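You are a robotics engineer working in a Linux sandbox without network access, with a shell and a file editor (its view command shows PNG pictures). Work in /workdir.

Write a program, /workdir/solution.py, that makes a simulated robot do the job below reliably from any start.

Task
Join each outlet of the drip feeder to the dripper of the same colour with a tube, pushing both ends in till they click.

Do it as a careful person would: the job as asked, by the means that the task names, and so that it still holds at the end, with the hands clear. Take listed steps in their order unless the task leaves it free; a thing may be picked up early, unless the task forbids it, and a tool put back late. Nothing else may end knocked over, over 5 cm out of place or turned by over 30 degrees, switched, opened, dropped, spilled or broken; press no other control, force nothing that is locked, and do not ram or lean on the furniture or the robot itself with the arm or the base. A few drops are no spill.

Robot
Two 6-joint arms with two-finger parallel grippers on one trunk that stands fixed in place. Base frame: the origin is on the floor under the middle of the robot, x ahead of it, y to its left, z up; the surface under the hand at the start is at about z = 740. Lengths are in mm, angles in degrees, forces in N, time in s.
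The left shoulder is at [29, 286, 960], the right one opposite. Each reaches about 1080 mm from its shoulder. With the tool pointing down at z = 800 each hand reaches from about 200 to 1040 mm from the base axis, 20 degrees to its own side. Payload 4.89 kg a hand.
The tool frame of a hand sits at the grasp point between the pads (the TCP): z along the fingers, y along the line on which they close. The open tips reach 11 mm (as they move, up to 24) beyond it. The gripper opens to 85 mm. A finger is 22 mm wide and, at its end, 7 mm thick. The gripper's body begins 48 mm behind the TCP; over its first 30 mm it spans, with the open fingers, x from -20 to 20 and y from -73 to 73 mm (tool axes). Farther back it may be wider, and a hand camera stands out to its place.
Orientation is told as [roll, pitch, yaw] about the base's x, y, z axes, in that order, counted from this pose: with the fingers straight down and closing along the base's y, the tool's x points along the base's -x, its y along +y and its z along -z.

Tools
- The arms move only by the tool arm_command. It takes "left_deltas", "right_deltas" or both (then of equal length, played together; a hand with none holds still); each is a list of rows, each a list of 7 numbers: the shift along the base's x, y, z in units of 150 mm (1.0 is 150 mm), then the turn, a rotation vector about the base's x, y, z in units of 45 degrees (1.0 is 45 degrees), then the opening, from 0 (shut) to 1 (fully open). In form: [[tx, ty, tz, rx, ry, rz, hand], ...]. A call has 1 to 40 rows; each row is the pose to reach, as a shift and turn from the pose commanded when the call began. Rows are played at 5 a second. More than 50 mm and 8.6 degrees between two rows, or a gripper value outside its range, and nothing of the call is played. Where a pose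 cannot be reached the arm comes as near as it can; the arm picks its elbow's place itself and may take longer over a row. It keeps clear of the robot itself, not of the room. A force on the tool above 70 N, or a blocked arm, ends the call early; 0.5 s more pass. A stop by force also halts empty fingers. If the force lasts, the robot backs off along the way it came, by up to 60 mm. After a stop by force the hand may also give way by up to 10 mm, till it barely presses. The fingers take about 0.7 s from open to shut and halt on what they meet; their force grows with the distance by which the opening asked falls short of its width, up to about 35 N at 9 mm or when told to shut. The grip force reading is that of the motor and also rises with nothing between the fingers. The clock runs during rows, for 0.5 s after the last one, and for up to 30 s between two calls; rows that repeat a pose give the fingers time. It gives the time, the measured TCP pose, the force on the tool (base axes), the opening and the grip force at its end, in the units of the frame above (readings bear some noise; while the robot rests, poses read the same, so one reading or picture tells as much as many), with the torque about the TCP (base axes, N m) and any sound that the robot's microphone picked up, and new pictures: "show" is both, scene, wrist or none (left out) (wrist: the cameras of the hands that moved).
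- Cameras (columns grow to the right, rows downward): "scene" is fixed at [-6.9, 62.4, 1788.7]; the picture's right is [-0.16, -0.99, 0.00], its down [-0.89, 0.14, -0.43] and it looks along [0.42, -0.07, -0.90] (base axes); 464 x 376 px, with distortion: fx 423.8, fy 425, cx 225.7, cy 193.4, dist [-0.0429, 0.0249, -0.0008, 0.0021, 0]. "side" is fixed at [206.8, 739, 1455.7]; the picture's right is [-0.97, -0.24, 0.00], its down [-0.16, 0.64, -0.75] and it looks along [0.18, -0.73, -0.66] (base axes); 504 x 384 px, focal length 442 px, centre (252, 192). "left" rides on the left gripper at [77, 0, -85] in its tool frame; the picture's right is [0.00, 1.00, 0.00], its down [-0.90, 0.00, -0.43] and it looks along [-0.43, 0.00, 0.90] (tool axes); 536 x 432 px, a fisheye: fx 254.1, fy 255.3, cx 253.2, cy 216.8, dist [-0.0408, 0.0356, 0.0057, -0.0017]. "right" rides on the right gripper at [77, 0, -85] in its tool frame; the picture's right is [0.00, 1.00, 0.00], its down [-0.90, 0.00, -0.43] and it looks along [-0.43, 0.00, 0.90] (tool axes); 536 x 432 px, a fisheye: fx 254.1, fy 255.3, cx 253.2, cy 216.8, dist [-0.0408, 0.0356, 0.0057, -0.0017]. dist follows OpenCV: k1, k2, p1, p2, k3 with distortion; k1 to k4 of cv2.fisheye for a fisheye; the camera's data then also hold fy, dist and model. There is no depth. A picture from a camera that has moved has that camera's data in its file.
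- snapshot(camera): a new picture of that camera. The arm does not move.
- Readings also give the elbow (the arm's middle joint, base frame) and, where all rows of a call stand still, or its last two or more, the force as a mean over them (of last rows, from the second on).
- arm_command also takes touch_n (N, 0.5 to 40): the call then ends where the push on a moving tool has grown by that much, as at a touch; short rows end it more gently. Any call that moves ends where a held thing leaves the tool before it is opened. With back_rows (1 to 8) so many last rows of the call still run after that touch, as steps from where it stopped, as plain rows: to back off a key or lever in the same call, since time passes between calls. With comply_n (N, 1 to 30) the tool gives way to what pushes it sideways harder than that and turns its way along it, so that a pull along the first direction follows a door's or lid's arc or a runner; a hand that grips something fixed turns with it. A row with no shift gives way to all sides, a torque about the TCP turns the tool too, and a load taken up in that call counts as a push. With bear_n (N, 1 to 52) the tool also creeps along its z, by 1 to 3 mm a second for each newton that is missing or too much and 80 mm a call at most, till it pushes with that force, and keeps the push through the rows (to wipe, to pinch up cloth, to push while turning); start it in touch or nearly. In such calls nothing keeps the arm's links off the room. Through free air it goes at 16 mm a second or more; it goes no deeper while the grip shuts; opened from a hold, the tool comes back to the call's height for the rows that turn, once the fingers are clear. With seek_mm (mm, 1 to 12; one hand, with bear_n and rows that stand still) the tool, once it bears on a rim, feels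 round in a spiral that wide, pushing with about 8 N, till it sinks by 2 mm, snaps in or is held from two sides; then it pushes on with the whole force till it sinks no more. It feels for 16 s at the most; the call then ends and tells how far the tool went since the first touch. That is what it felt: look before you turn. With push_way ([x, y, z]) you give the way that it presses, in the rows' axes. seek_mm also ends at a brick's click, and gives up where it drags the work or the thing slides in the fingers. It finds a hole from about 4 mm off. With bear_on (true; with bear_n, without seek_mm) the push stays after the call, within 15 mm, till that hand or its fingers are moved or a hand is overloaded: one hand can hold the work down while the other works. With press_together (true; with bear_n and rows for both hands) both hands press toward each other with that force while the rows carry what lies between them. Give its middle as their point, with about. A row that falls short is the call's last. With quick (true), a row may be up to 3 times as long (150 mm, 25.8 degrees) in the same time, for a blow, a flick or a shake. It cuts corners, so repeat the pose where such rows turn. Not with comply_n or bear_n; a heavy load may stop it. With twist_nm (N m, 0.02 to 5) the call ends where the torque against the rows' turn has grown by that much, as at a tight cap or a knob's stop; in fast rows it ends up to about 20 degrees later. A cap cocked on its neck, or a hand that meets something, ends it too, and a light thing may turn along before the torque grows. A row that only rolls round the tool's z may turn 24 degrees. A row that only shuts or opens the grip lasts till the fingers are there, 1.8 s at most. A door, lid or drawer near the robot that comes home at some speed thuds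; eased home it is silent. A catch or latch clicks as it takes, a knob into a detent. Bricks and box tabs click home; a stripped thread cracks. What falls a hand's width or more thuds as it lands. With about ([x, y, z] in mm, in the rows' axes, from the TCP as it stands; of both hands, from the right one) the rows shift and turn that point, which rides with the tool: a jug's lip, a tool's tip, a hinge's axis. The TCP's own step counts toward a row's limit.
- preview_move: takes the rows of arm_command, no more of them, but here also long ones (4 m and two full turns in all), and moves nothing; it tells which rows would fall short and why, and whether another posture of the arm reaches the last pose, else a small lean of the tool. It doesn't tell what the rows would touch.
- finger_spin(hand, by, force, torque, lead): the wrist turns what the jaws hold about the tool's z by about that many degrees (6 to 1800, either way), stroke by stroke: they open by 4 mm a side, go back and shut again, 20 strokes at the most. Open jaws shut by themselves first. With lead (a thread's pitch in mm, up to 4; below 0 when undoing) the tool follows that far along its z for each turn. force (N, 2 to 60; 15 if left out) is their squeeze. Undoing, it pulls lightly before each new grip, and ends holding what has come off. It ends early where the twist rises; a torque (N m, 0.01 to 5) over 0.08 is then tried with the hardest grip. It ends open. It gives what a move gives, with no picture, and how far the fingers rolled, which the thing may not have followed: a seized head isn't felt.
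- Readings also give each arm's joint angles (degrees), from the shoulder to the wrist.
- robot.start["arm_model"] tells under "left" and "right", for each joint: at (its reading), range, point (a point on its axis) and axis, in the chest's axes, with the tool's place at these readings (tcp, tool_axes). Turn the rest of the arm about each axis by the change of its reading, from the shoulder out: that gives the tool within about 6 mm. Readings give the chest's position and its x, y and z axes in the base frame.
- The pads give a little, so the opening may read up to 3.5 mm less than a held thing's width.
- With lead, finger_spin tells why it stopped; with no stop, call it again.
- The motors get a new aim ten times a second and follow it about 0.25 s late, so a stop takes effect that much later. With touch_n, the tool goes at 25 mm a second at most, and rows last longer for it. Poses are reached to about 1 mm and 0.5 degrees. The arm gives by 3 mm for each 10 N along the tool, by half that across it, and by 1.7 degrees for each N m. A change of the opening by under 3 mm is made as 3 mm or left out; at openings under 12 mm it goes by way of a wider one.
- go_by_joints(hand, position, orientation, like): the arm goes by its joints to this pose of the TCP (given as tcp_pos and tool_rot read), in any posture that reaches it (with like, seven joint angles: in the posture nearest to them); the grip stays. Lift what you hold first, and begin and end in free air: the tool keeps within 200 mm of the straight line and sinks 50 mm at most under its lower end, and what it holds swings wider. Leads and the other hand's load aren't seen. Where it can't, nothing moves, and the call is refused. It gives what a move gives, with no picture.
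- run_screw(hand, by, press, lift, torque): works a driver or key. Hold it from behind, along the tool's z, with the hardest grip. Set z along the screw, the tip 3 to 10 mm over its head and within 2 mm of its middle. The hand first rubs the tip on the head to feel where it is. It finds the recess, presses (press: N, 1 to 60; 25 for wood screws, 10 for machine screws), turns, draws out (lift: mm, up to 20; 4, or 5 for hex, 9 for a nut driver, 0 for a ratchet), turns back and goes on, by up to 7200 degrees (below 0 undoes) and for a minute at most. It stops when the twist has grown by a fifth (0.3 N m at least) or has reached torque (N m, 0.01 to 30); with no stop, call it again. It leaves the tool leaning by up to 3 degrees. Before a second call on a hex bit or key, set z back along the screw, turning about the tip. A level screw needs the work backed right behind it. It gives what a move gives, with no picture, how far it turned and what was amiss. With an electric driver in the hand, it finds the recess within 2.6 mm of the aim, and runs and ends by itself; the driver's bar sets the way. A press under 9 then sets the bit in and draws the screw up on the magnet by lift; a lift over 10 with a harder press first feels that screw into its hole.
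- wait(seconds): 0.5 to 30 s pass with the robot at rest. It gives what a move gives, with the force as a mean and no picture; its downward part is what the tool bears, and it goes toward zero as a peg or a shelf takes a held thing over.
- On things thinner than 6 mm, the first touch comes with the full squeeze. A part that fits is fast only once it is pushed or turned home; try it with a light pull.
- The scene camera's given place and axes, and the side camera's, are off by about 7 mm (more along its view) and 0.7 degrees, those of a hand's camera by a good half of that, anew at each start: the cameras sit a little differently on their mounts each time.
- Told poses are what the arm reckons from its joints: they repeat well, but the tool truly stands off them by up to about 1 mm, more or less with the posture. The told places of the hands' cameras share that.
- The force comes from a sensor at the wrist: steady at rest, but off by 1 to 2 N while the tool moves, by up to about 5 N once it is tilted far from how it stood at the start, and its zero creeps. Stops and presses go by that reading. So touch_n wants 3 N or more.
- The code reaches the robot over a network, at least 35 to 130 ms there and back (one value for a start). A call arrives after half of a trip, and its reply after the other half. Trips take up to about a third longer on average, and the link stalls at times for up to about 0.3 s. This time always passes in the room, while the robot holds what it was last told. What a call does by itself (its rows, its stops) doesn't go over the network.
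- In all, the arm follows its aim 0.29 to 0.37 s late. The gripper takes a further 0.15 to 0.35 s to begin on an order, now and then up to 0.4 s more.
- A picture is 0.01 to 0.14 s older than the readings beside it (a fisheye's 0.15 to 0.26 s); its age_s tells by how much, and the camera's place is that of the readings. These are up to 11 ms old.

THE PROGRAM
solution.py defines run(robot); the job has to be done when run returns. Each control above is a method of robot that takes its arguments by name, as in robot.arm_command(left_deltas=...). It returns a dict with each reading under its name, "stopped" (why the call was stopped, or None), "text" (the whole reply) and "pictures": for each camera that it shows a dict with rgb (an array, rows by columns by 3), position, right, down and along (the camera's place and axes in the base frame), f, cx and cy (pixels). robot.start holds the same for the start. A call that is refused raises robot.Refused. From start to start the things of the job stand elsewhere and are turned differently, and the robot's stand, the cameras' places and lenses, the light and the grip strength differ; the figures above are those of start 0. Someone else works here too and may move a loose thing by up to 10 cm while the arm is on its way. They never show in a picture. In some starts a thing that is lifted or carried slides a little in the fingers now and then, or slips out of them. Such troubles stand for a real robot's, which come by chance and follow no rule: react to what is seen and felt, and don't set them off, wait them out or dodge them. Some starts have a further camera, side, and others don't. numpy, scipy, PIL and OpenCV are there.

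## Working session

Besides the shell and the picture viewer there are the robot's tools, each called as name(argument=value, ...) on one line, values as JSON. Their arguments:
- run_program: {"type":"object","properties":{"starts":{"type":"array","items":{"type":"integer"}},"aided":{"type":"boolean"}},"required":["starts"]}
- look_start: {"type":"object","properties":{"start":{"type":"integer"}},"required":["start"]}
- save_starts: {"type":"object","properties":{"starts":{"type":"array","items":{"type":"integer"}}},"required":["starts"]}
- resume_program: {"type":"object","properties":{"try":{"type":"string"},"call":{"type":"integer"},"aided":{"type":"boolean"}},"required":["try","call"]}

Start 0 reads:
t: 0.0
left_tcp_pos: [533.7, 172.1, 1072.3]
left_tool_rot: [0.0, -0.1, 0.0]
left_force: [0.0, 0.0, 0.0]
left_moment: [0.0, 0.0, 0.0]
left_width: 85.0
left_gripper_force: 0.0
left_joint angles: [13.1, 4.3, 0.0, 96.0, 100.3, 90.0, 13.1]
left_elbow: [88.9, 406.2, 1384.2]
right_tcp_pos: [565.7, -348.9, 1082.6]
right_tool_rot: [0.1, -0.1, 0.1]
right_force: [0.0, 0.0, 0.0]
right_moment: [0.0, 0.0, 0.0]
right_width: 85.0
right_gripper_force: 0.0
right_joint angles: [-7.3, 0.7, 0.0, 98.2, 98.9, 89.9, -7.3]
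right_elbow: [66.1, -414.1, 1385.1]
chest position: [-0.0, -0.1, 960.0]
chest axes: [[1.0, 0.0004, 0.0], [-0.0004, 1.0, 0.0], [0.0, 0.0, 1.0]]
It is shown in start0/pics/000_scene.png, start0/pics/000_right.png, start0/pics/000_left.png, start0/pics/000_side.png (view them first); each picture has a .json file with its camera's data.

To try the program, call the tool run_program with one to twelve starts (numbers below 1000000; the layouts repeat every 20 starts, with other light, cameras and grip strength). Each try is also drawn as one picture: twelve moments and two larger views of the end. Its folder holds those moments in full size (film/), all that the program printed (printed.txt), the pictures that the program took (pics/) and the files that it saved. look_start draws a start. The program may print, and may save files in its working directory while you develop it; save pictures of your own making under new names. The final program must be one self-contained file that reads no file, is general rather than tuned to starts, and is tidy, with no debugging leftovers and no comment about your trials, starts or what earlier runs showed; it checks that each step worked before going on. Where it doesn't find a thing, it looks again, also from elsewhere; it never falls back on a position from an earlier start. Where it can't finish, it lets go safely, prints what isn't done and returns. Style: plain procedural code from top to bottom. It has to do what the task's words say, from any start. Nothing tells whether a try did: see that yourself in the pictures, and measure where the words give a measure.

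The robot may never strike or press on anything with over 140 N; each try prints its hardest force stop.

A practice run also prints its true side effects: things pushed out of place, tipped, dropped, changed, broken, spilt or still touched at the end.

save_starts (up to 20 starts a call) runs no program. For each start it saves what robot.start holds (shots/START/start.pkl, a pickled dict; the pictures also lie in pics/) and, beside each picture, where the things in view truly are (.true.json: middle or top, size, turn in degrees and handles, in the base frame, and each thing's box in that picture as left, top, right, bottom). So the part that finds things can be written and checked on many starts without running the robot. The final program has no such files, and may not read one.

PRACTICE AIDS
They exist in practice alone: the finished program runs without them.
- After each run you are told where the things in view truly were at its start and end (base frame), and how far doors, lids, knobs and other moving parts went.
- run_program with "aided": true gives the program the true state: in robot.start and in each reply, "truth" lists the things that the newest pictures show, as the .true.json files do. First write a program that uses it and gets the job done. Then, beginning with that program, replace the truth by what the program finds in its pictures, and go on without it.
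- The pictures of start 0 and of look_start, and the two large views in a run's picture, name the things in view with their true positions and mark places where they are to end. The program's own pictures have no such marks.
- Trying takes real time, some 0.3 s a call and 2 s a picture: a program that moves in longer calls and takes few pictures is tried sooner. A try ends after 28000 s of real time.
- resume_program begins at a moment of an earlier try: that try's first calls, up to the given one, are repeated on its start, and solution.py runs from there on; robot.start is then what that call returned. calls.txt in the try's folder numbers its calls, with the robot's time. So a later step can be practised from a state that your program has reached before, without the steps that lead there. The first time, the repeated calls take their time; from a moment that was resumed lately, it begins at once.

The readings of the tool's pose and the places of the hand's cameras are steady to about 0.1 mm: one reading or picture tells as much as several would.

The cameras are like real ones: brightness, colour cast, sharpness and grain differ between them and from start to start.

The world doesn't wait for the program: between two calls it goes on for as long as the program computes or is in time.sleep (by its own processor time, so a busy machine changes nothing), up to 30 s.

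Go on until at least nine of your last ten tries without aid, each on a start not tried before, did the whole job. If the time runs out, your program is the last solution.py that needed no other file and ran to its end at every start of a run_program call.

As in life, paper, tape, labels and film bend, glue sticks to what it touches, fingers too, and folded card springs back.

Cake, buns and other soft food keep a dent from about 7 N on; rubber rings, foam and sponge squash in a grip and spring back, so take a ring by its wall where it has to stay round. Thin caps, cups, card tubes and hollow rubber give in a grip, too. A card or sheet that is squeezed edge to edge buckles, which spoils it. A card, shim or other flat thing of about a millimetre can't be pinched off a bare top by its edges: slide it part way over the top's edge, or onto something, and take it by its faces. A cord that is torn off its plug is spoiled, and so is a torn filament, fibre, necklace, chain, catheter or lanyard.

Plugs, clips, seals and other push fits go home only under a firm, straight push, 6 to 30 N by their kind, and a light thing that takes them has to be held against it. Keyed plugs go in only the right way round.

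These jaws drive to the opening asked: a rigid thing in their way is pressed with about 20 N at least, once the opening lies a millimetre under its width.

```bash
cd /workdir; ls -laR . | head -50; for f in start0/pics/*.json; do echo $f; cat $f; echo; done; nproc; free -g; python3 -c "import cv2, scipy, numpy; print(cv2.__version__, scipy.__version__, numpy.__version__)"; pip list 2>/dev/null
```

```text
.:
total 16
drwxr-xr-x  4 agent agent 4096 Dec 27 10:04 .
drwxr-xr-x 22 root  root  4096 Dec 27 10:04 ..
drwxr-xr-x  2 agent agent 4096 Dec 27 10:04 pics
drwxr-xr-x  3 agent agent 4096 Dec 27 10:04 start0

./pics:
total 8
drwxr-xr-x 2 agent agent 4096 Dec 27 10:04 .
drwxr-xr-x 4 agent agent 4096 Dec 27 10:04 ..

./start0:
total 12
drwxr-xr-x 3 agent agent 4096 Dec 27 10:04 .
drwxr-xr-x 4 agent agent 4096 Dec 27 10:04 ..
drwxr-xr-x 2 agent agent 4096 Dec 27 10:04 pics

./start0/pics:
total 1192
drwxr-xr-x 2 agent agent   4096 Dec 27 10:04 .
drwxr-xr-x 3 agent agent   4096 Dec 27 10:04 ..
-rw-r--r-- 1 agent agent    272 Jan  1  1970 000_left.json
-rw-r--r-- 1 agent agent 320536 Jan  1  1970 000_left.png
-rw-r--r-- 1 agent agent    271 Jan  1  1970 000_right.json
-rw-r--r-- 1 agent agent 299124 Jan  1  1970 000_right.png
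-rw-r--r-- 1 agent agent    273 Jan  1  1970 000_scene.json
-rw-r--r-- 1 agent agent 271062 Jan  1  1970 000_scene.png
-rw-r--r-- 1 agent agent    196 Jan  1  1970 000_side.json
-rw-r--r-- 1 agent agent 294898 Jan  1  1970 000_side.png
start0/pics/000_left.json
{"position": [456.5, 172.2, 1156.2], "right": [0.0002, 1.0, -0.0002], "down": [0.9022, -0.0002, 0.4312], "along": [0.4312, -0.0003, -0.9022], "f": 254.1, "cx": 253.2, "cy": 216.8, "fy": 255.3, "dist": [-0.0408, 0.0356, 0.0057, -0.0017], "model": "fisheye", "age_s": 0.184}
start0/pics/000_right.json
{"position": [489.8, -349.6, 1167.1], "right": [-0.0013, 1.0, 0.0012], "down": [0.9023, 0.0006, 0.4312], "along": [0.4312, 0.0016, -0.9023], "f": 254.1, "cx": 253.2, "cy": 216.8, "fy": 255.3, "dist": [-0.0408, 0.0356, 0.0057, -0.0017], "model": "fisheye", "age_s": 0.215}
start0/pics/000_scene.json
{"position": [-6.9, 62.4, 1788.7], "right": [-0.1555, -0.9878, 0.0], "down": [-0.8923, 0.1405, -0.429], "along": [0.4238, -0.0667, -0.9033], "f": 423.8, "cx": 225.7, "cy": 193.4, "fy": 425.0, "dist": [-0.0429, 0.0249, -0.0008, 0.0021, 0], "model": "radial", "age_s": 0.048}
start0/pics/000_side.json
{"position": [206.8, 739.0, 1455.7], "right": [-0.9716, -0.2365, 0.0], "down": [-0.1568, 0.644, -0.7488], "along": [0.1771, -0.7275, -0.6628], "f": 441.6, "cx": 252.0, "cy": 192.0, "age_s": 0.098}
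2
               total        used        free      shared  buff/cache   available
Mem:               3           0           3           0           0           3
Swap:              0           0           0
4.12.0 1.16.1 2.3.5
```

View /workdir/start0/pics/000_scene.png

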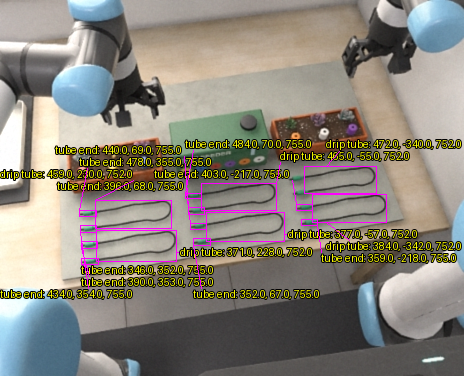

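View /workdir/start0/pics/000_right.png

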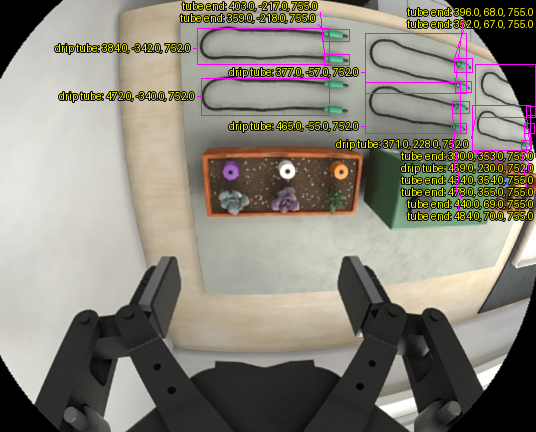

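View /workdir/start0/pics/000_left.png

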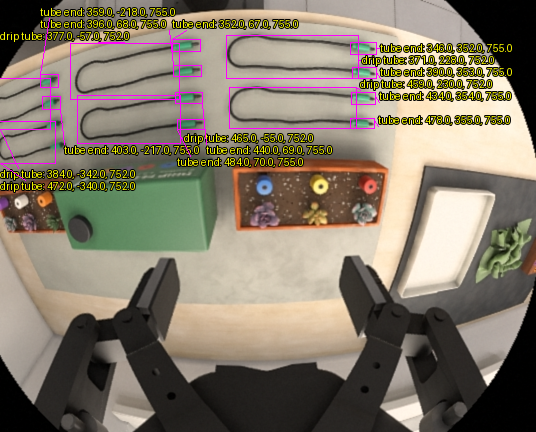

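View /workdir/start0/pics/000_side.png

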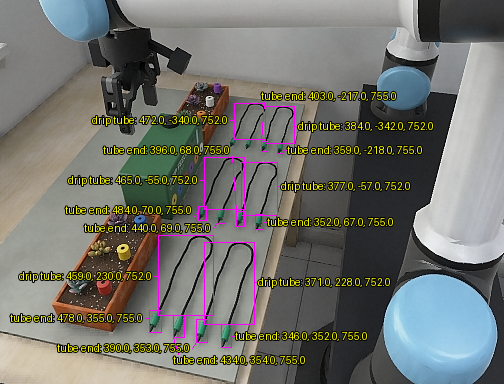

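save_starts(starts=[0,1,2,3,4,5,6,7,8,9,10,11,12,13,14,15,16,17,18,19])

```text
shots/0: start.pkl, pics/000_scene.true.json, pics/000_right.true.json, pics/000_left.true.json, pics/000_side.true.json
shots/1: start.pkl, pics/000_scene.true.json, pics/000_right.true.json, pics/000_left.true.json, pics/000_side.true.json
shots/2: start.pkl, pics/000_scene.true.json, pics/000_right.true.json, pics/000_left.true.json, pics/000_side.true.json
shots/3: start.pkl, pics/000_scene.true.json, pics/000_right.true.json, pics/000_left.true.json, pics/000_side.true.json
shots/4: start.pkl, pics/000_scene.true.json, pics/000_right.true.json, pics/000_left.true.json, pics/000_side.true.json
shots/5: start.pkl, pics/000_scene.true.json, pics/000_right.true.json, pics/000_left.true.json, pics/000_side.true.json
shots/6: start.pkl, pics/000_scene.true.json, pics/000_right.true.json, pics/000_left.true.json, pics/000_side.true.json
shots/7: start.pkl, pics/000_scene.true.json, pics/000_right.true.json, pics/000_left.true.json, pics/000_side.true.json
shots/8: start.pkl, pics/000_scene.true.json, pics/000_right.true.json, pics/000_left.true.json, pics/000_side.true.json
shots/9: start.pkl, pics/000_scene.true.json, pics/000_right.true.json, pics/000_left.true.json, pics/000_side.true.json
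shots/10: start.pkl, pics/000_scene.true.json, pics/000_right.true.json, pics/000_left.true.json, pics/000_side.true.json
shots/11: start.pkl, pics/000_scene.true.json, pics/000_right.true.json, pics/000_left.true.json, pics/000_side.true.json
shots/12: start.pkl, pics/000_scene.true.json, pics/000_right.true.json, pics/000_left.true.json, pics/000_side.true.json
shots/13: start.pkl, pics/000_scene.true.json, pics/000_right.true.json, pics/000_left.true.json, pics/000_side.true.json
shots/14: start.pkl, pics/000_scene.true.json, pics/000_right.true.json, pics/000_left.true.json, pics/000_side.true.json
shots/15: start.pkl, pics/000_scene.true.json, pics/000_right.true.json, pics/000_left.true.json, pics/000_side.true.json
shots/16: start.pkl, pics/000_scene.true.json, pics/000_right.true.json, pics/000_left.true.json, pics/000_side.true.json
shots/17: start.pkl, pics/000_scene.true.json, pics/000_right.true.json, pics/000_left.true.json, pics/000_side.true.json
shots/18: start.pkl, pics/000_scene.true.json, pics/000_right.true.json, pics/000_left.true.json, pics/000_side.true.json
shots/19: start.pkl, pics/000_scene.true.json, pics/000_right.true.json, pics/000_left.true.json, pics/000_side.true.json
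```

```bash
cd /workdir; ls shots/0 shots/0/pics; cat shots/0/pics/000_scene.true.json; python3 -c "
import pickle
s=pickle.load(open('shots/0/start.pkl','rb'))
for k,v in s.items():
    if k!='pictures': print(k, v)
print({k:list(v.keys()) for k,v in s['pictures'].items()})
"
```

```text
shots/0:
pics
start.pkl

shots/0/pics:
000_left.json
000_left.png
000_left.true.json
000_right.json
000_right.png
000_right.true.json
000_scene.json
000_scene.png
000_scene.true.json
000_side.json
000_side.png
000_side.true.json
{"time_s": 0.0, "things": [{"name": "drip tube", "centre": [371.0, 228.0, 752.0], "corners": [[346.0, 332.0, 755.0], [354.0, 140.0, 751.0], [387.0, 137.0, 751.0], [390.0, 333.0, 755.0]], "top_z": 755.0, "box": [96, 230, 176, 261]}, {"name": "tube end", "centre": [346.0, 352.0, 755.0], "size": [13.0, 13.0, 42.0], "yaw": 42.0, "tilt": 90, "foot_top_z": [749.0, 762.0], "box": [81, 258, 98, 264]}, {"name": "tube end", "centre": [390.0, 353.0, 755.0], "size": [13.0, 13.0, 42.0], "yaw": 33.0, "tilt": 90, "foot_top_z": [749.0, 762.0], "box": [81, 241, 97, 248]}, {"name": "drip tube", "centre": [377.0, -57.0, 752.0], "corners": [[353.0, 47.0, 755.0], [360.0, -145.0, 751.0], [394.0, -147.0, 751.0], [397.0, 48.0, 755.0]], "top_z": 755.0, "box": [206, 212, 284, 241]}, {"name": "tube end", "centre": [352.0, 67.0, 755.0], "size": [13.0, 13.0, 42.0], "yaw": 42.0, "tilt": 90, "foot_top_z": [749.0, 762.0], "box": [193, 238, 210, 245]}, {"name": "tube end", "centre": [396.0, 68.0, 755.0], "size": [13.0, 13.0, 42.0], "yaw": 33.0, "tilt": 90, "foot_top_z": [749.0, 762.0], "box": [190, 223, 206, 229]}, {"name": "drip tube", "centre": [384.0, -342.0, 752.0], "corners": [[359.0, -238.0, 755.0], [367.0, -430.0, 751.0], [400.0, -432.0, 751.0], [403.0, -237.0, 755.0]], "top_z": 755.0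, "box": [312, 194, 386, 222]}, {"name": "tube end", "centre": [359.0, -218.0, 755.0], "size": [13.0, 13.0, 42.0], "yaw": 42.0, "tilt": 90, "foot_top_z": [749.0, 762.0], "box": [301, 219, 317, 225]}, {"name": "tube end", "centre": [403.0, -217.0, 755.0], "size": [13.0, 13.0, 42.0], "yaw": 33.0, "tilt": 90, "foot_top_z": [749.0, 762.0], "box": [296, 204, 312, 210]}, {"name": "drip tube", "centre": [459.0, 230.0, 752.0], "corners": [[434.0, 334.0, 755.0], [442.0, 142.0, 751.0], [475.0, 139.0, 751.0], [478.0, 335.0, 755.0]], "top_z": 755.0, "box": [95, 200, 171, 228]}, {"name": "tube end", "centre": [434.0, 354.0, 755.0], "size": [13.0, 13.0, 42.0], "yaw": 42.0, "tilt": 90, "foot_top_z": [749.0, 762.0], "box": [80, 225, 96, 232]}, {"name": "tube end", "centre": [478.0, 355.0, 755.0], "size": [13.0, 13.0, 42.0], "yaw": 33.0, "tilt": 90, "foot_top_z": [749.0, 762.0], "box": [79, 210, 96, 216]}, {"name": "drip tube", "centre": [465.0, -55.0, 752.0], "corners": [[441.0, 49.0, 755.0], [448.0, -143.0, 751.0], [481.0, -145.0, 751.0], [485.0, 50.0, 755.0]], "top_z": 755.0, "box": [201, 183, 276, 210]}, {"name": "tube end", "centre": [440.0, 69.0, 755.0], "size": [13.0, 13.0, 42.0], "yaw": 42.0, "tilt": 90, "foot_top_z": [749.0, 762.0], "box": [188, 207, 204, 214]}, {"name": "tube end", "centre": [484.0, 70.0, 755.0], "size": [13.0, 13.0, 42.0], "yaw": 33.0, "tilt": 90, "foot_top_z": [749.0, 762.0], "box": [185, 193, 201, 198]}, {"name": "drip tube", "centre": [472.0, -340.0, 752.0], "corners": [[447.0, -236.0, 755.0], [455.0, -428.0, 751.0], [488.0, -430.0, 751.0], [491.0, -235.0, 755.0]], "top_z": 755.0, "box": [304, 166, 376, 193]}]}stopped None
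text t: 0.0
left_tcp_pos: [533.7, 172.1, 1072.3]
left_tool_rot: [0.0, -0.1, 0.0]
left_force: [0.0, 0.0, 0.0]
left_moment: [0.0, 0.0, 0.0]
left_width: 85.0
left_gripper_force: 0.0
left_joint angles: [13.1, 4.3, 0.0, 96.0, 100.3, 90.0, 13.1]
left_elbow: [88.9, 406.2, 1384.2]
right_tcp_pos: [565.7, -348.9, 1082.6]
right_tool_rot: [0.1, -0.1, 0.1]
right_force: [0.0, 0.0, 0.0]
right_moment: [0.0, 0.0, 0.0]
right_width: 85.0
right_gripper_force: 0.0
right_joint angles: [-7.3, 0.7, 0.0, 98.2, 98.9, 89.9, -7.3]
right_elbow: [66.1, -414.1, 1385.1]
chest position: [-0.0, -0.1, 960.0]
chest axes: [[1.0, 0.0004, 0.0], [-0.0004, 1.0, 0.0], [0.0, 0.0, 1.0]]
t 0.0
left_tcp_pos [533.7, 172.1, 1072.3]
left_tool_rot [0.0, -0.1, 0.0]
left_force [0.0, 0.0, 0.0]
left_moment [0.0, 0.0, 0.0]
left_width 85.0
left_gripper_force 0.0
left_joint angles [13.1, 4.3, 0.0, 96.0, 100.3, 90.0, 13.1]
left_elbow [88.9, 406.2, 1384.2]
right_tcp_pos [565.7, -348.9, 1082.6]
right_tool_rot [0.1, -0.1, 0.1]
right_force [0.0, 0.0, 0.0]
right_moment [0.0, 0.0, 0.0]
right_width 85.0
right_gripper_force 0.0
right_joint angles [-7.3, 0.7, 0.0, 98.2, 98.9, 89.9, -7.3]
right_elbow [66.1, -414.1, 1385.1]
chest position [-0.0, -0.1, 960.0]
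chest axes [[1.0, 0.0004, 0.0], [-0.0004, 1.0, 0.0], [0.0, 0.0, 1.0]]
arm_model {'left': {'at': [13.14, 4.28, 0.0, 95.96, 100.3, 90.02, 13.14], 'range': [[-170.0, 170.0], [-95.0, 112.0], [0.0, 0.0], [2.0, 164.0], [-66.0, 273.0], [-170.0, 170.0], [-175.0, 175.0]], 'point': [[60.0, 420.0, 0.0], [28.6, 285.6, 0.0], [28.6, 285.6, 0.0], [89.3, 406.0, 423.8], [465.0, 318.3, 354.1], [436.1, 194.6, 354.1], [533.6, 171.9, 254.2]], 'axis': [[0.0, 0.0, -1.0], [0.2274, 0.9738, 0.0], [0.0, 0.0, 0.0], [0.2274, 0.9738, 0.0], [-0.2274, -0.9738, 0.0], [0.9738, -0.2274, 0.001], [-0.001, 0.0, 1.0]], 'slides': [False, False, False, False, False, False, False], 'tcp': [533.7, 171.9, 112.1], 'tool_axes': [[-1.0, 0.0001, -0.001], [0.0001, 1.0, 0.0], [0.001, 0.0, -1.0]]}, 'right': {'at': [-7.26, 0.7, 0.0, 98.21, 98.94, 89.93, -7.34], 'range': [[-170.0, 170.0], [-95.0, 112.0], [0.0, 0.0], [2.0, 164.0], [-66.0, 273.0], [-170.0, 170.0], [-175.0, 175.0]], 'point': [[60.0, -420.0, 0.0], [77.5, -283.1, 0.0], [77.5, -283.1, 0.0], [66.0, -413.7, 425.0], [450.2, -462.7, 364.3], [466.2, -336.7, 364.3], [565.5, -349.2, 264.4]], 'axis': [[0.0, 0.0, 1.0], [0.1264, 0.992, 0.0], [0.0, 0.0, 0.0], [0.1264, 0.992, 0.0], [-0.1264, -0.992, 0.0], [-0.992, 0.1264, -0.0008], [0.0009, 0.0011, -1.0]], 'slides': [False, False, False, False, False, False, False], 'tcp': [565.7, -349.1, 122.3], 'tool_axes': [[-1.0, -0.0013, -0.0009], [-0.0013, 1.0, 0.0011], [0.0009, 0.0011, -1.0]]}}
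{'scene': ['position', 'right', 'down', 'along', 'f', 'cx', 'cy', 'fy', 'dist', 'model', 'age_s', 'rgb'], 'right': ['position', 'right', 'down', 'along', 'f', 'cx', 'cy', 'fy', 'dist', 'model', 'age_s', 'rgb'], 'left': ['position', 'right', 'down', 'along', 'f', 'cx', 'cy', 'fy', 'dist', 'model', 'age_s', 'rgb'], 'side': ['position', 'right', 'down', 'along', 'f', 'cx', 'cy', 'age_s', 'rgb']}
```

```bash
cd /workdir; mkdir -p v; cat > mont.py <<'E'
import sys, pickle, numpy as np, cv2
cam=sys.argv[1]; ids=[int(a) for a in sys.argv[2].split(',')]; sc=float(sys.argv[3]); cols=int(sys.argv[4])
ims=[]
for i in ids:
    s=pickle.load(open(f'shots/{i}/start.pkl','rb'))
    im=s['pictures'][cam]['rgb'][:,:,::-1].copy()
    im=cv2.resize(im,None,fx=sc,fy=sc,interpolation=cv2.INTER_CUBIC)
    cv2.putText(im,str(i),(5,25),0,0.9,(0,0,255),2)
    ims.append(im)
while len(ims)%cols: ims.append(ims[0]*0)
cv2.imwrite('v/m.png',np.vstack([np.hstack(ims[i:i+cols]) for i in range(0,len(ims),cols)]))
E
python3 mont.py scene 0,1,2,3,4,5,6,7,8,9,10,11 1 4
```

```text
(no output)
```

View /workdir/v/m.png

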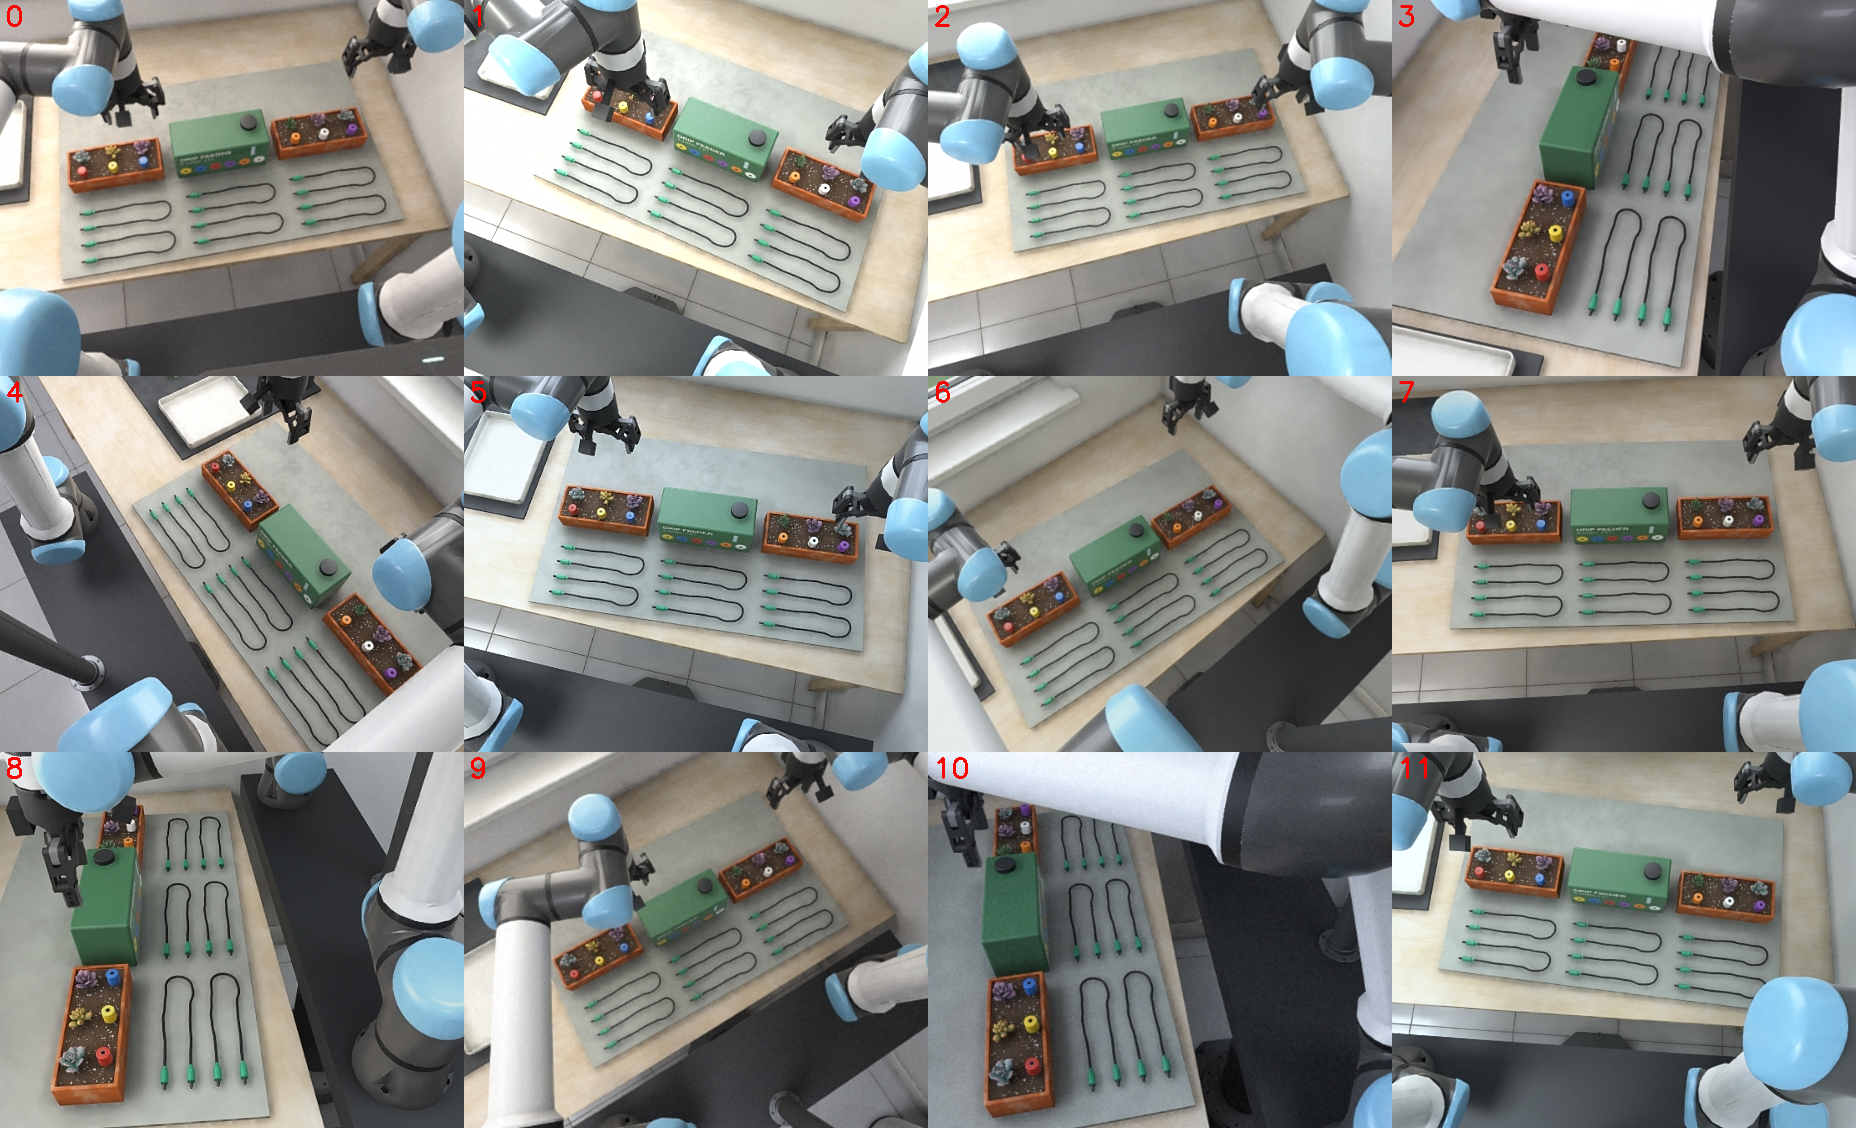

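```bash
cd /workdir; python3 mont.py left 0,1,2,3,4,5,6,7,8,9,10,11 0.9 4; cat > tr.py <<'E'
import json,glob,pickle
for i in range(20):
    s=pickle.load(open(f'shots/{i}/start.pkl','rb'))
    ends=set(); names=set()
    for f in glob.glob(f'shots/{i}/pics/*.true.json'):
        for t in json.load(open(f))['things']:
            names.add(t['name'])
            if t['name']=='tube end': ends.add(tuple(int(a) for a in t['centre']))
    print(i,names,list(s['pictures']), s['left_tcp_pos'],s['right_tcp_pos'],s['chest position'],s['left_tool_rot'])
    print('   ',sorted(ends,key=lambda e:(-round(e[1]/200),e[0])))
E
python3 tr.py
```

```text
0 {'tube end', 'drip tube'} ['scene', 'right', 'left', 'side'] [533.7, 172.1, 1072.3] [565.7, -348.9, 1082.6] [-0.0, -0.1, 960.0] [0.0, -0.1, 0.0]
    [(346, 352, 755), (390, 353, 755), (434, 354, 755), (478, 355, 755), (352, 67, 755), (396, 68, 755), (440, 69, 755), (484, 70, 755), (359, -218, 755), (403, -217, 755)]
1 {'tube end', 'drip tube'} ['scene', 'right', 'left', 'side'] [470.3, 60.0, 1146.6] [542.9, -366.9, 1097.1] [0.1, -0.0, 960.1] [0.0, 0.0, 0.0]
    [(400, 292, 755), (444, 289, 755), (487, 286, 755), (531, 283, 755), (381, 7, 755), (425, 4, 755), (469, 2, 755), (512, -1, 755), (362, -277, 755), (406, -280, 755)]
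2 {'tube end', 'drip tube'} ['scene', 'right', 'left', 'side'] [552.4, 92.6, 1103.3] [497.1, -427.5, 1135.1] [-0.0, 0.1, 960.0] [0.0, 0.0, 0.1]
    [(450, 214, 755), (494, 213, 755), (538, 211, 755), (582, 209, 755), (439, -70, 755), (483, -72, 755), (527, -74, 755), (571, -76, 755), (427, -355, 755), (471, -357, 755)]
3 {'tube end', 'drip tube'} ['scene', 'right', 'left', 'side'] [559.1, 37.9, 1043.6] [511.9, -431.3, 1132.7] [-0.1, -0.1, 959.8] [0.0, 0.0, 0.0]
    [(253, 315, 755), (297, 314, 755), (341, 314, 755), (385, 314, 755), (251, 30, 755), (295, 29, 755), (339, 29, 755), (383, 29, 755), (249, -255, 755), (293, -256, 755)]
4 {'tube end', 'drip tube'} ['scene', 'right', 'left', 'side'] [541.7, 144.8, 1146.8] [531.2, -265.2, 1120.1] [0.2, 0.1, 959.9] [0.0, 0.0, 0.0]
    [(270, 332, 755), (314, 335, 755), (358, 337, 755), (402, 340, 755), (287, 48, 755), (331, 50, 755), (374, 53, 755), (418, 56, 755), (303, -237, 755), (347, -234, 755)]
5 {'tube end', 'drip tube'} ['scene', 'right', 'left', 'side'] [637.5, 167.4, 1067.2] [527.5, -369.0, 1135.3] [-0.1, -0.0, 960.1] [0.0, 0.0, 0.0]
    [(399, 300, 755), (443, 303, 755), (487, 305, 755), (355, 297, 755), (374, 12, 755), (418, 15, 755), (462, 18, 755), (505, 21, 755), (393, -272, 755), (437, -269, 755)]
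6 {'tube end', 'drip tube'} ['scene', 'right', 'left', 'side'] [595.8, 319.4, 1050.9] [662.2, -305.3, 1077.6] [-0.1, -0.0, 960.0] [0.0, 0.0, 0.1]
    [(376, 414, 755), (420, 410, 755), (464, 405, 755), (507, 401, 755), (348, 130, 755), (392, 126, 755), (436, 122, 755), (480, 117, 755), (321, -153, 755), (364, -158, 755)]
7 {'tube end', 'drip tube'} ['scene', 'right', 'left', 'side'] [527.1, 190.3, 1048.8] [572.6, -348.2, 1117.7] [-0.2, -0.0, 959.9] [0.0, 0.0, 0.0]
    [(379, 339, 755), (423, 338, 755), (467, 337, 755), (511, 335, 755), (370, 55, 755), (414, 53, 755), (458, 52, 755), (502, 50, 755), (360, -230, 755), (404, -232, 755)]
8 {'tube end', 'drip tube'} ['scene', 'right', 'left', 'side'] [516.2, 219.0, 1067.3] [604.0, -331.7, 1103.1] [0.0, 0.2, 960.0] [0.0, 0.0, 0.0]
    [(302, 377, 755), (346, 374, 755), (390, 371, 755), (434, 368, 755), (285, 92, 755), (329, 89, 755), (373, 87, 755), (416, 84, 755), (267, -192, 755), (311, -195, 755)]
9 {'tube end', 'drip tube'} ['scene', 'right', 'left', 'side'] [554.7, 80.2, 1073.2] [563.8, -377.0, 1077.1] [0.1, 0.1, 960.0] [0.0, 0.0, 0.0]
    [(302, 335, 755), (346, 334, 755), (390, 332, 755), (434, 331, 755), (293, 50, 755), (337, 49, 755), (381, 47, 755), (425, 46, 755), (283, -235, 755), (327, -236, 755)]
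10 {'tube end', 'drip tube'} ['scene', 'right', 'left', 'side'] [559.1, -40.5, 1087.6] [368.1, -472.8, 1051.8] [-0.1, -0.1, 960.1] [0.0, 0.0, 0.1]
    [(296, 195, 755), (340, 198, 755), (384, 201, 755), (428, 204, 755), (316, -89, 755), (360, -86, 755), (404, -83, 755), (448, -80, 755), (335, -374, 755), (379, -371, 755)]
11 {'tube end', 'drip tube'} ['scene', 'right', 'left', 'side'] [529.3, 184.4, 1145.8] [675.1, -344.4, 1078.2] [0.2, -0.0, 960.1] [0.0, 0.0, 0.0]
    [(366, 333, 755), (410, 331, 755), (454, 328, 755), (497, 325, 755), (348, 49, 755), (392, 46, 755), (436, 43, 755), (480, 41, 755), (331, -236, 755), (375, -238, 755)]
12 {'tube end', 'drip tube'} ['scene', 'right', 'left', 'side'] [546.5, 124.3, 1062.6] [547.1, -434.3, 1106.4] [0.0, -0.2, 960.0] [0.0, 0.0, 0.0]
    [(313, 324, 755), (357, 322, 755), (401, 321, 755), (445, 320, 755), (306, 39, 755), (350, 38, 755), (393, 36, 755), (437, 35, 755), (298, -246, 755), (342, -247, 755)]
13 {'tube end', 'drip tube'} ['scene', 'right', 'left', 'side'] [553.6, 87.4, 1064.0] [664.0, -455.1, 1043.1] [-0.3, 0.2, 960.1] [0.0, 0.0, 0.0]
    [(405, 291, 755), (449, 294, 755), (493, 296, 755), (536, 298, 755), (421, 6, 755), (465, 9, 755), (509, 11, 755), (552, 14, 755), (437, -278, 755), (481, -276, 755)]
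14 {'tube end', 'drip tube'} ['scene', 'right', 'left', 'side'] [549.7, 110.3, 1060.7] [478.2, -291.6, 1134.0] [0.0, -0.1, 959.8] [0.0, 0.0, 0.1]
    [(279, 303, 755), (323, 303, 755), (367, 304, 755), (411, 305, 755), (284, 18, 755), (328, 18, 755), (372, 19, 755), (416, 20, 755), (289, -267, 755), (333, -266, 755)]
15 {'tube end', 'drip tube'} ['scene', 'right', 'left', 'side'] [544.3, 133.0, 1131.1] [512.2, -347.5, 1087.5] [0.2, 0.1, 960.0] [0.0, 0.0, 0.0]
    [(350, 290, 755), (394, 289, 755), (438, 289, 755), (482, 289, 755), (348, 5, 755), (392, 4, 755), (436, 4, 755), (480, 4, 755), (345, -280, 755), (389, -281, 755)]
16 {'tube end', 'drip tube'} ['scene', 'right', 'left', 'side'] [560.2, 24.2, 1078.5] [485.4, -440.6, 1091.9] [-0.0, -0.2, 960.1] [-0.1, -0.1, 0.0]
    [(256, 291, 755), (300, 291, 755), (344, 291, 755), (388, 292, 755), (258, 6, 755), (302, 6, 755), (346, 6, 755), (390, 7, 755), (259, -279, 755), (303, -279, 755)]
17 {'tube end', 'drip tube'} ['scene', 'right', 'left', 'side'] [468.3, 77.8, 1146.3] [579.4, -362.2, 1062.8] [0.1, -0.0, 960.0] [0.0, 0.0, 0.0]
    [(257, 304, 755), (301, 305, 755), (345, 305, 755), (389, 306, 755), (260, 19, 755), (304, 20, 755), (348, 20, 755), (392, 21, 755), (263, -266, 755), (307, -265, 755)]
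18 {'tube end', 'drip tube'} ['scene', 'right', 'left', 'side'] [599.8, 172.7, 1103.8] [537.9, -327.5, 1063.4] [-0.1, -0.0, 959.9] [-0.1, -0.1, 0.0]
    [(368, 332, 755), (412, 332, 755), (456, 331, 755), (500, 331, 755), (367, 47, 755), (411, 47, 755), (455, 46, 755), (499, 46, 755), (365, -238, 755), (409, -238, 755)]
19 {'tube end', 'drip tube'} ['scene', 'right', 'left', 'side'] [511.3, 230.0, 1121.3] [538.8, -265.3, 1048.7] [0.0, -0.0, 960.0] [0.0, 0.0, 0.0]
    [(276, 361, 755), (320, 362, 755), (364, 364, 755), (408, 366, 755), (286, 76, 755), (330, 78, 755), (374, 79, 755), (418, 81, 755), (297, -209, 755), (341, -207, 755)]
```

View /workdir/v/m.png

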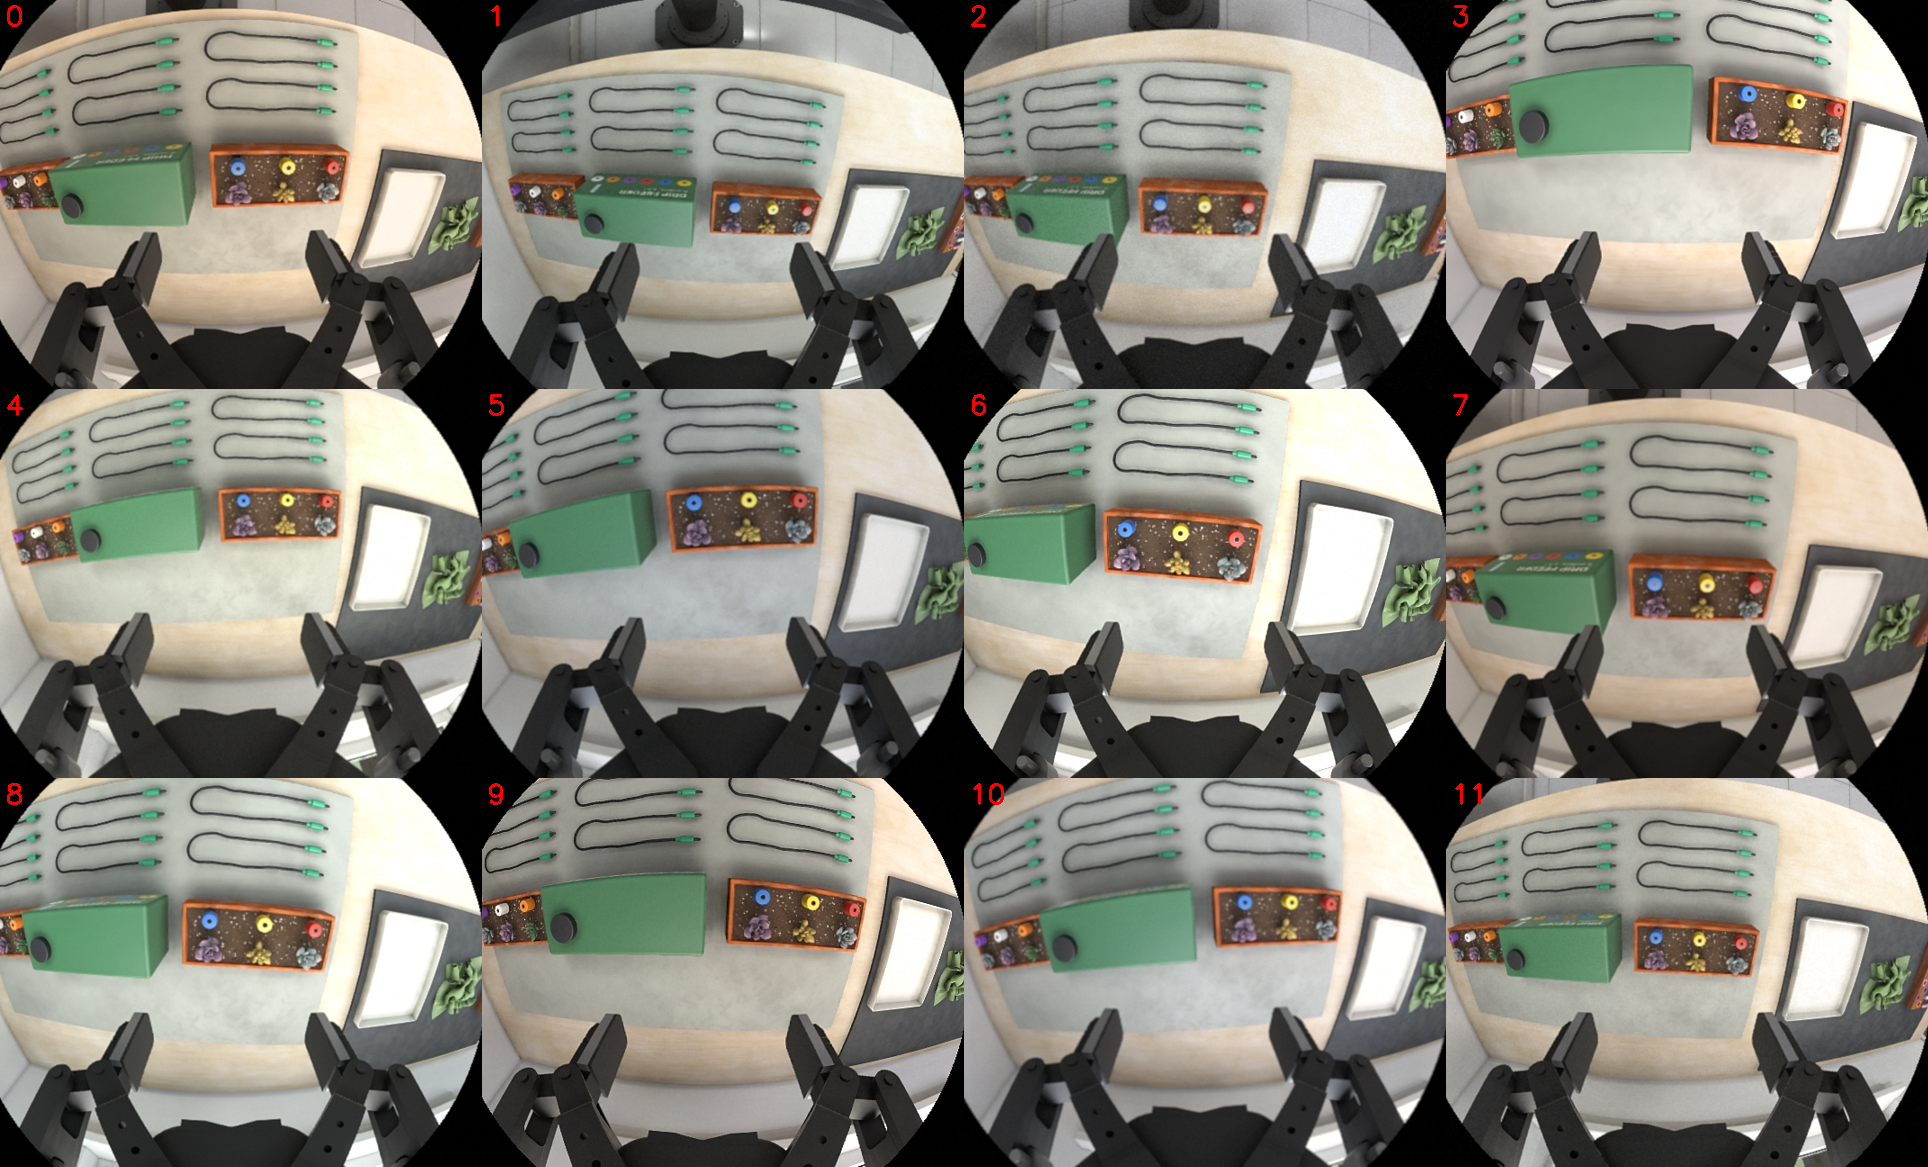

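```bash
cd /workdir; cat > crop.py <<'E'
import sys, cv2
f=sys.argv[1]; x0,y0,x1,y1=[int(a) for a in sys.argv[2:6]]; sc=float(sys.argv[6])
im=cv2.imread(f)[y0:y1,x0:x1]
cv2.imwrite(sys.argv[7] if len(sys.argv)>7 else 'v/c.png',cv2.resize(im,None,fx=sc,fy=sc,interpolation=cv2.INTER_CUBIC))
E
python3 crop.py shots/5/pics/000_scene.png 50 80 420 290 4; python3 crop.py shots/8/pics/000_scene.png 40 50 300 376 3 v/d.png; python3 mont.py scene 12,13,14,15,16,17,18,19 1 4
```

```text
(no output)
```

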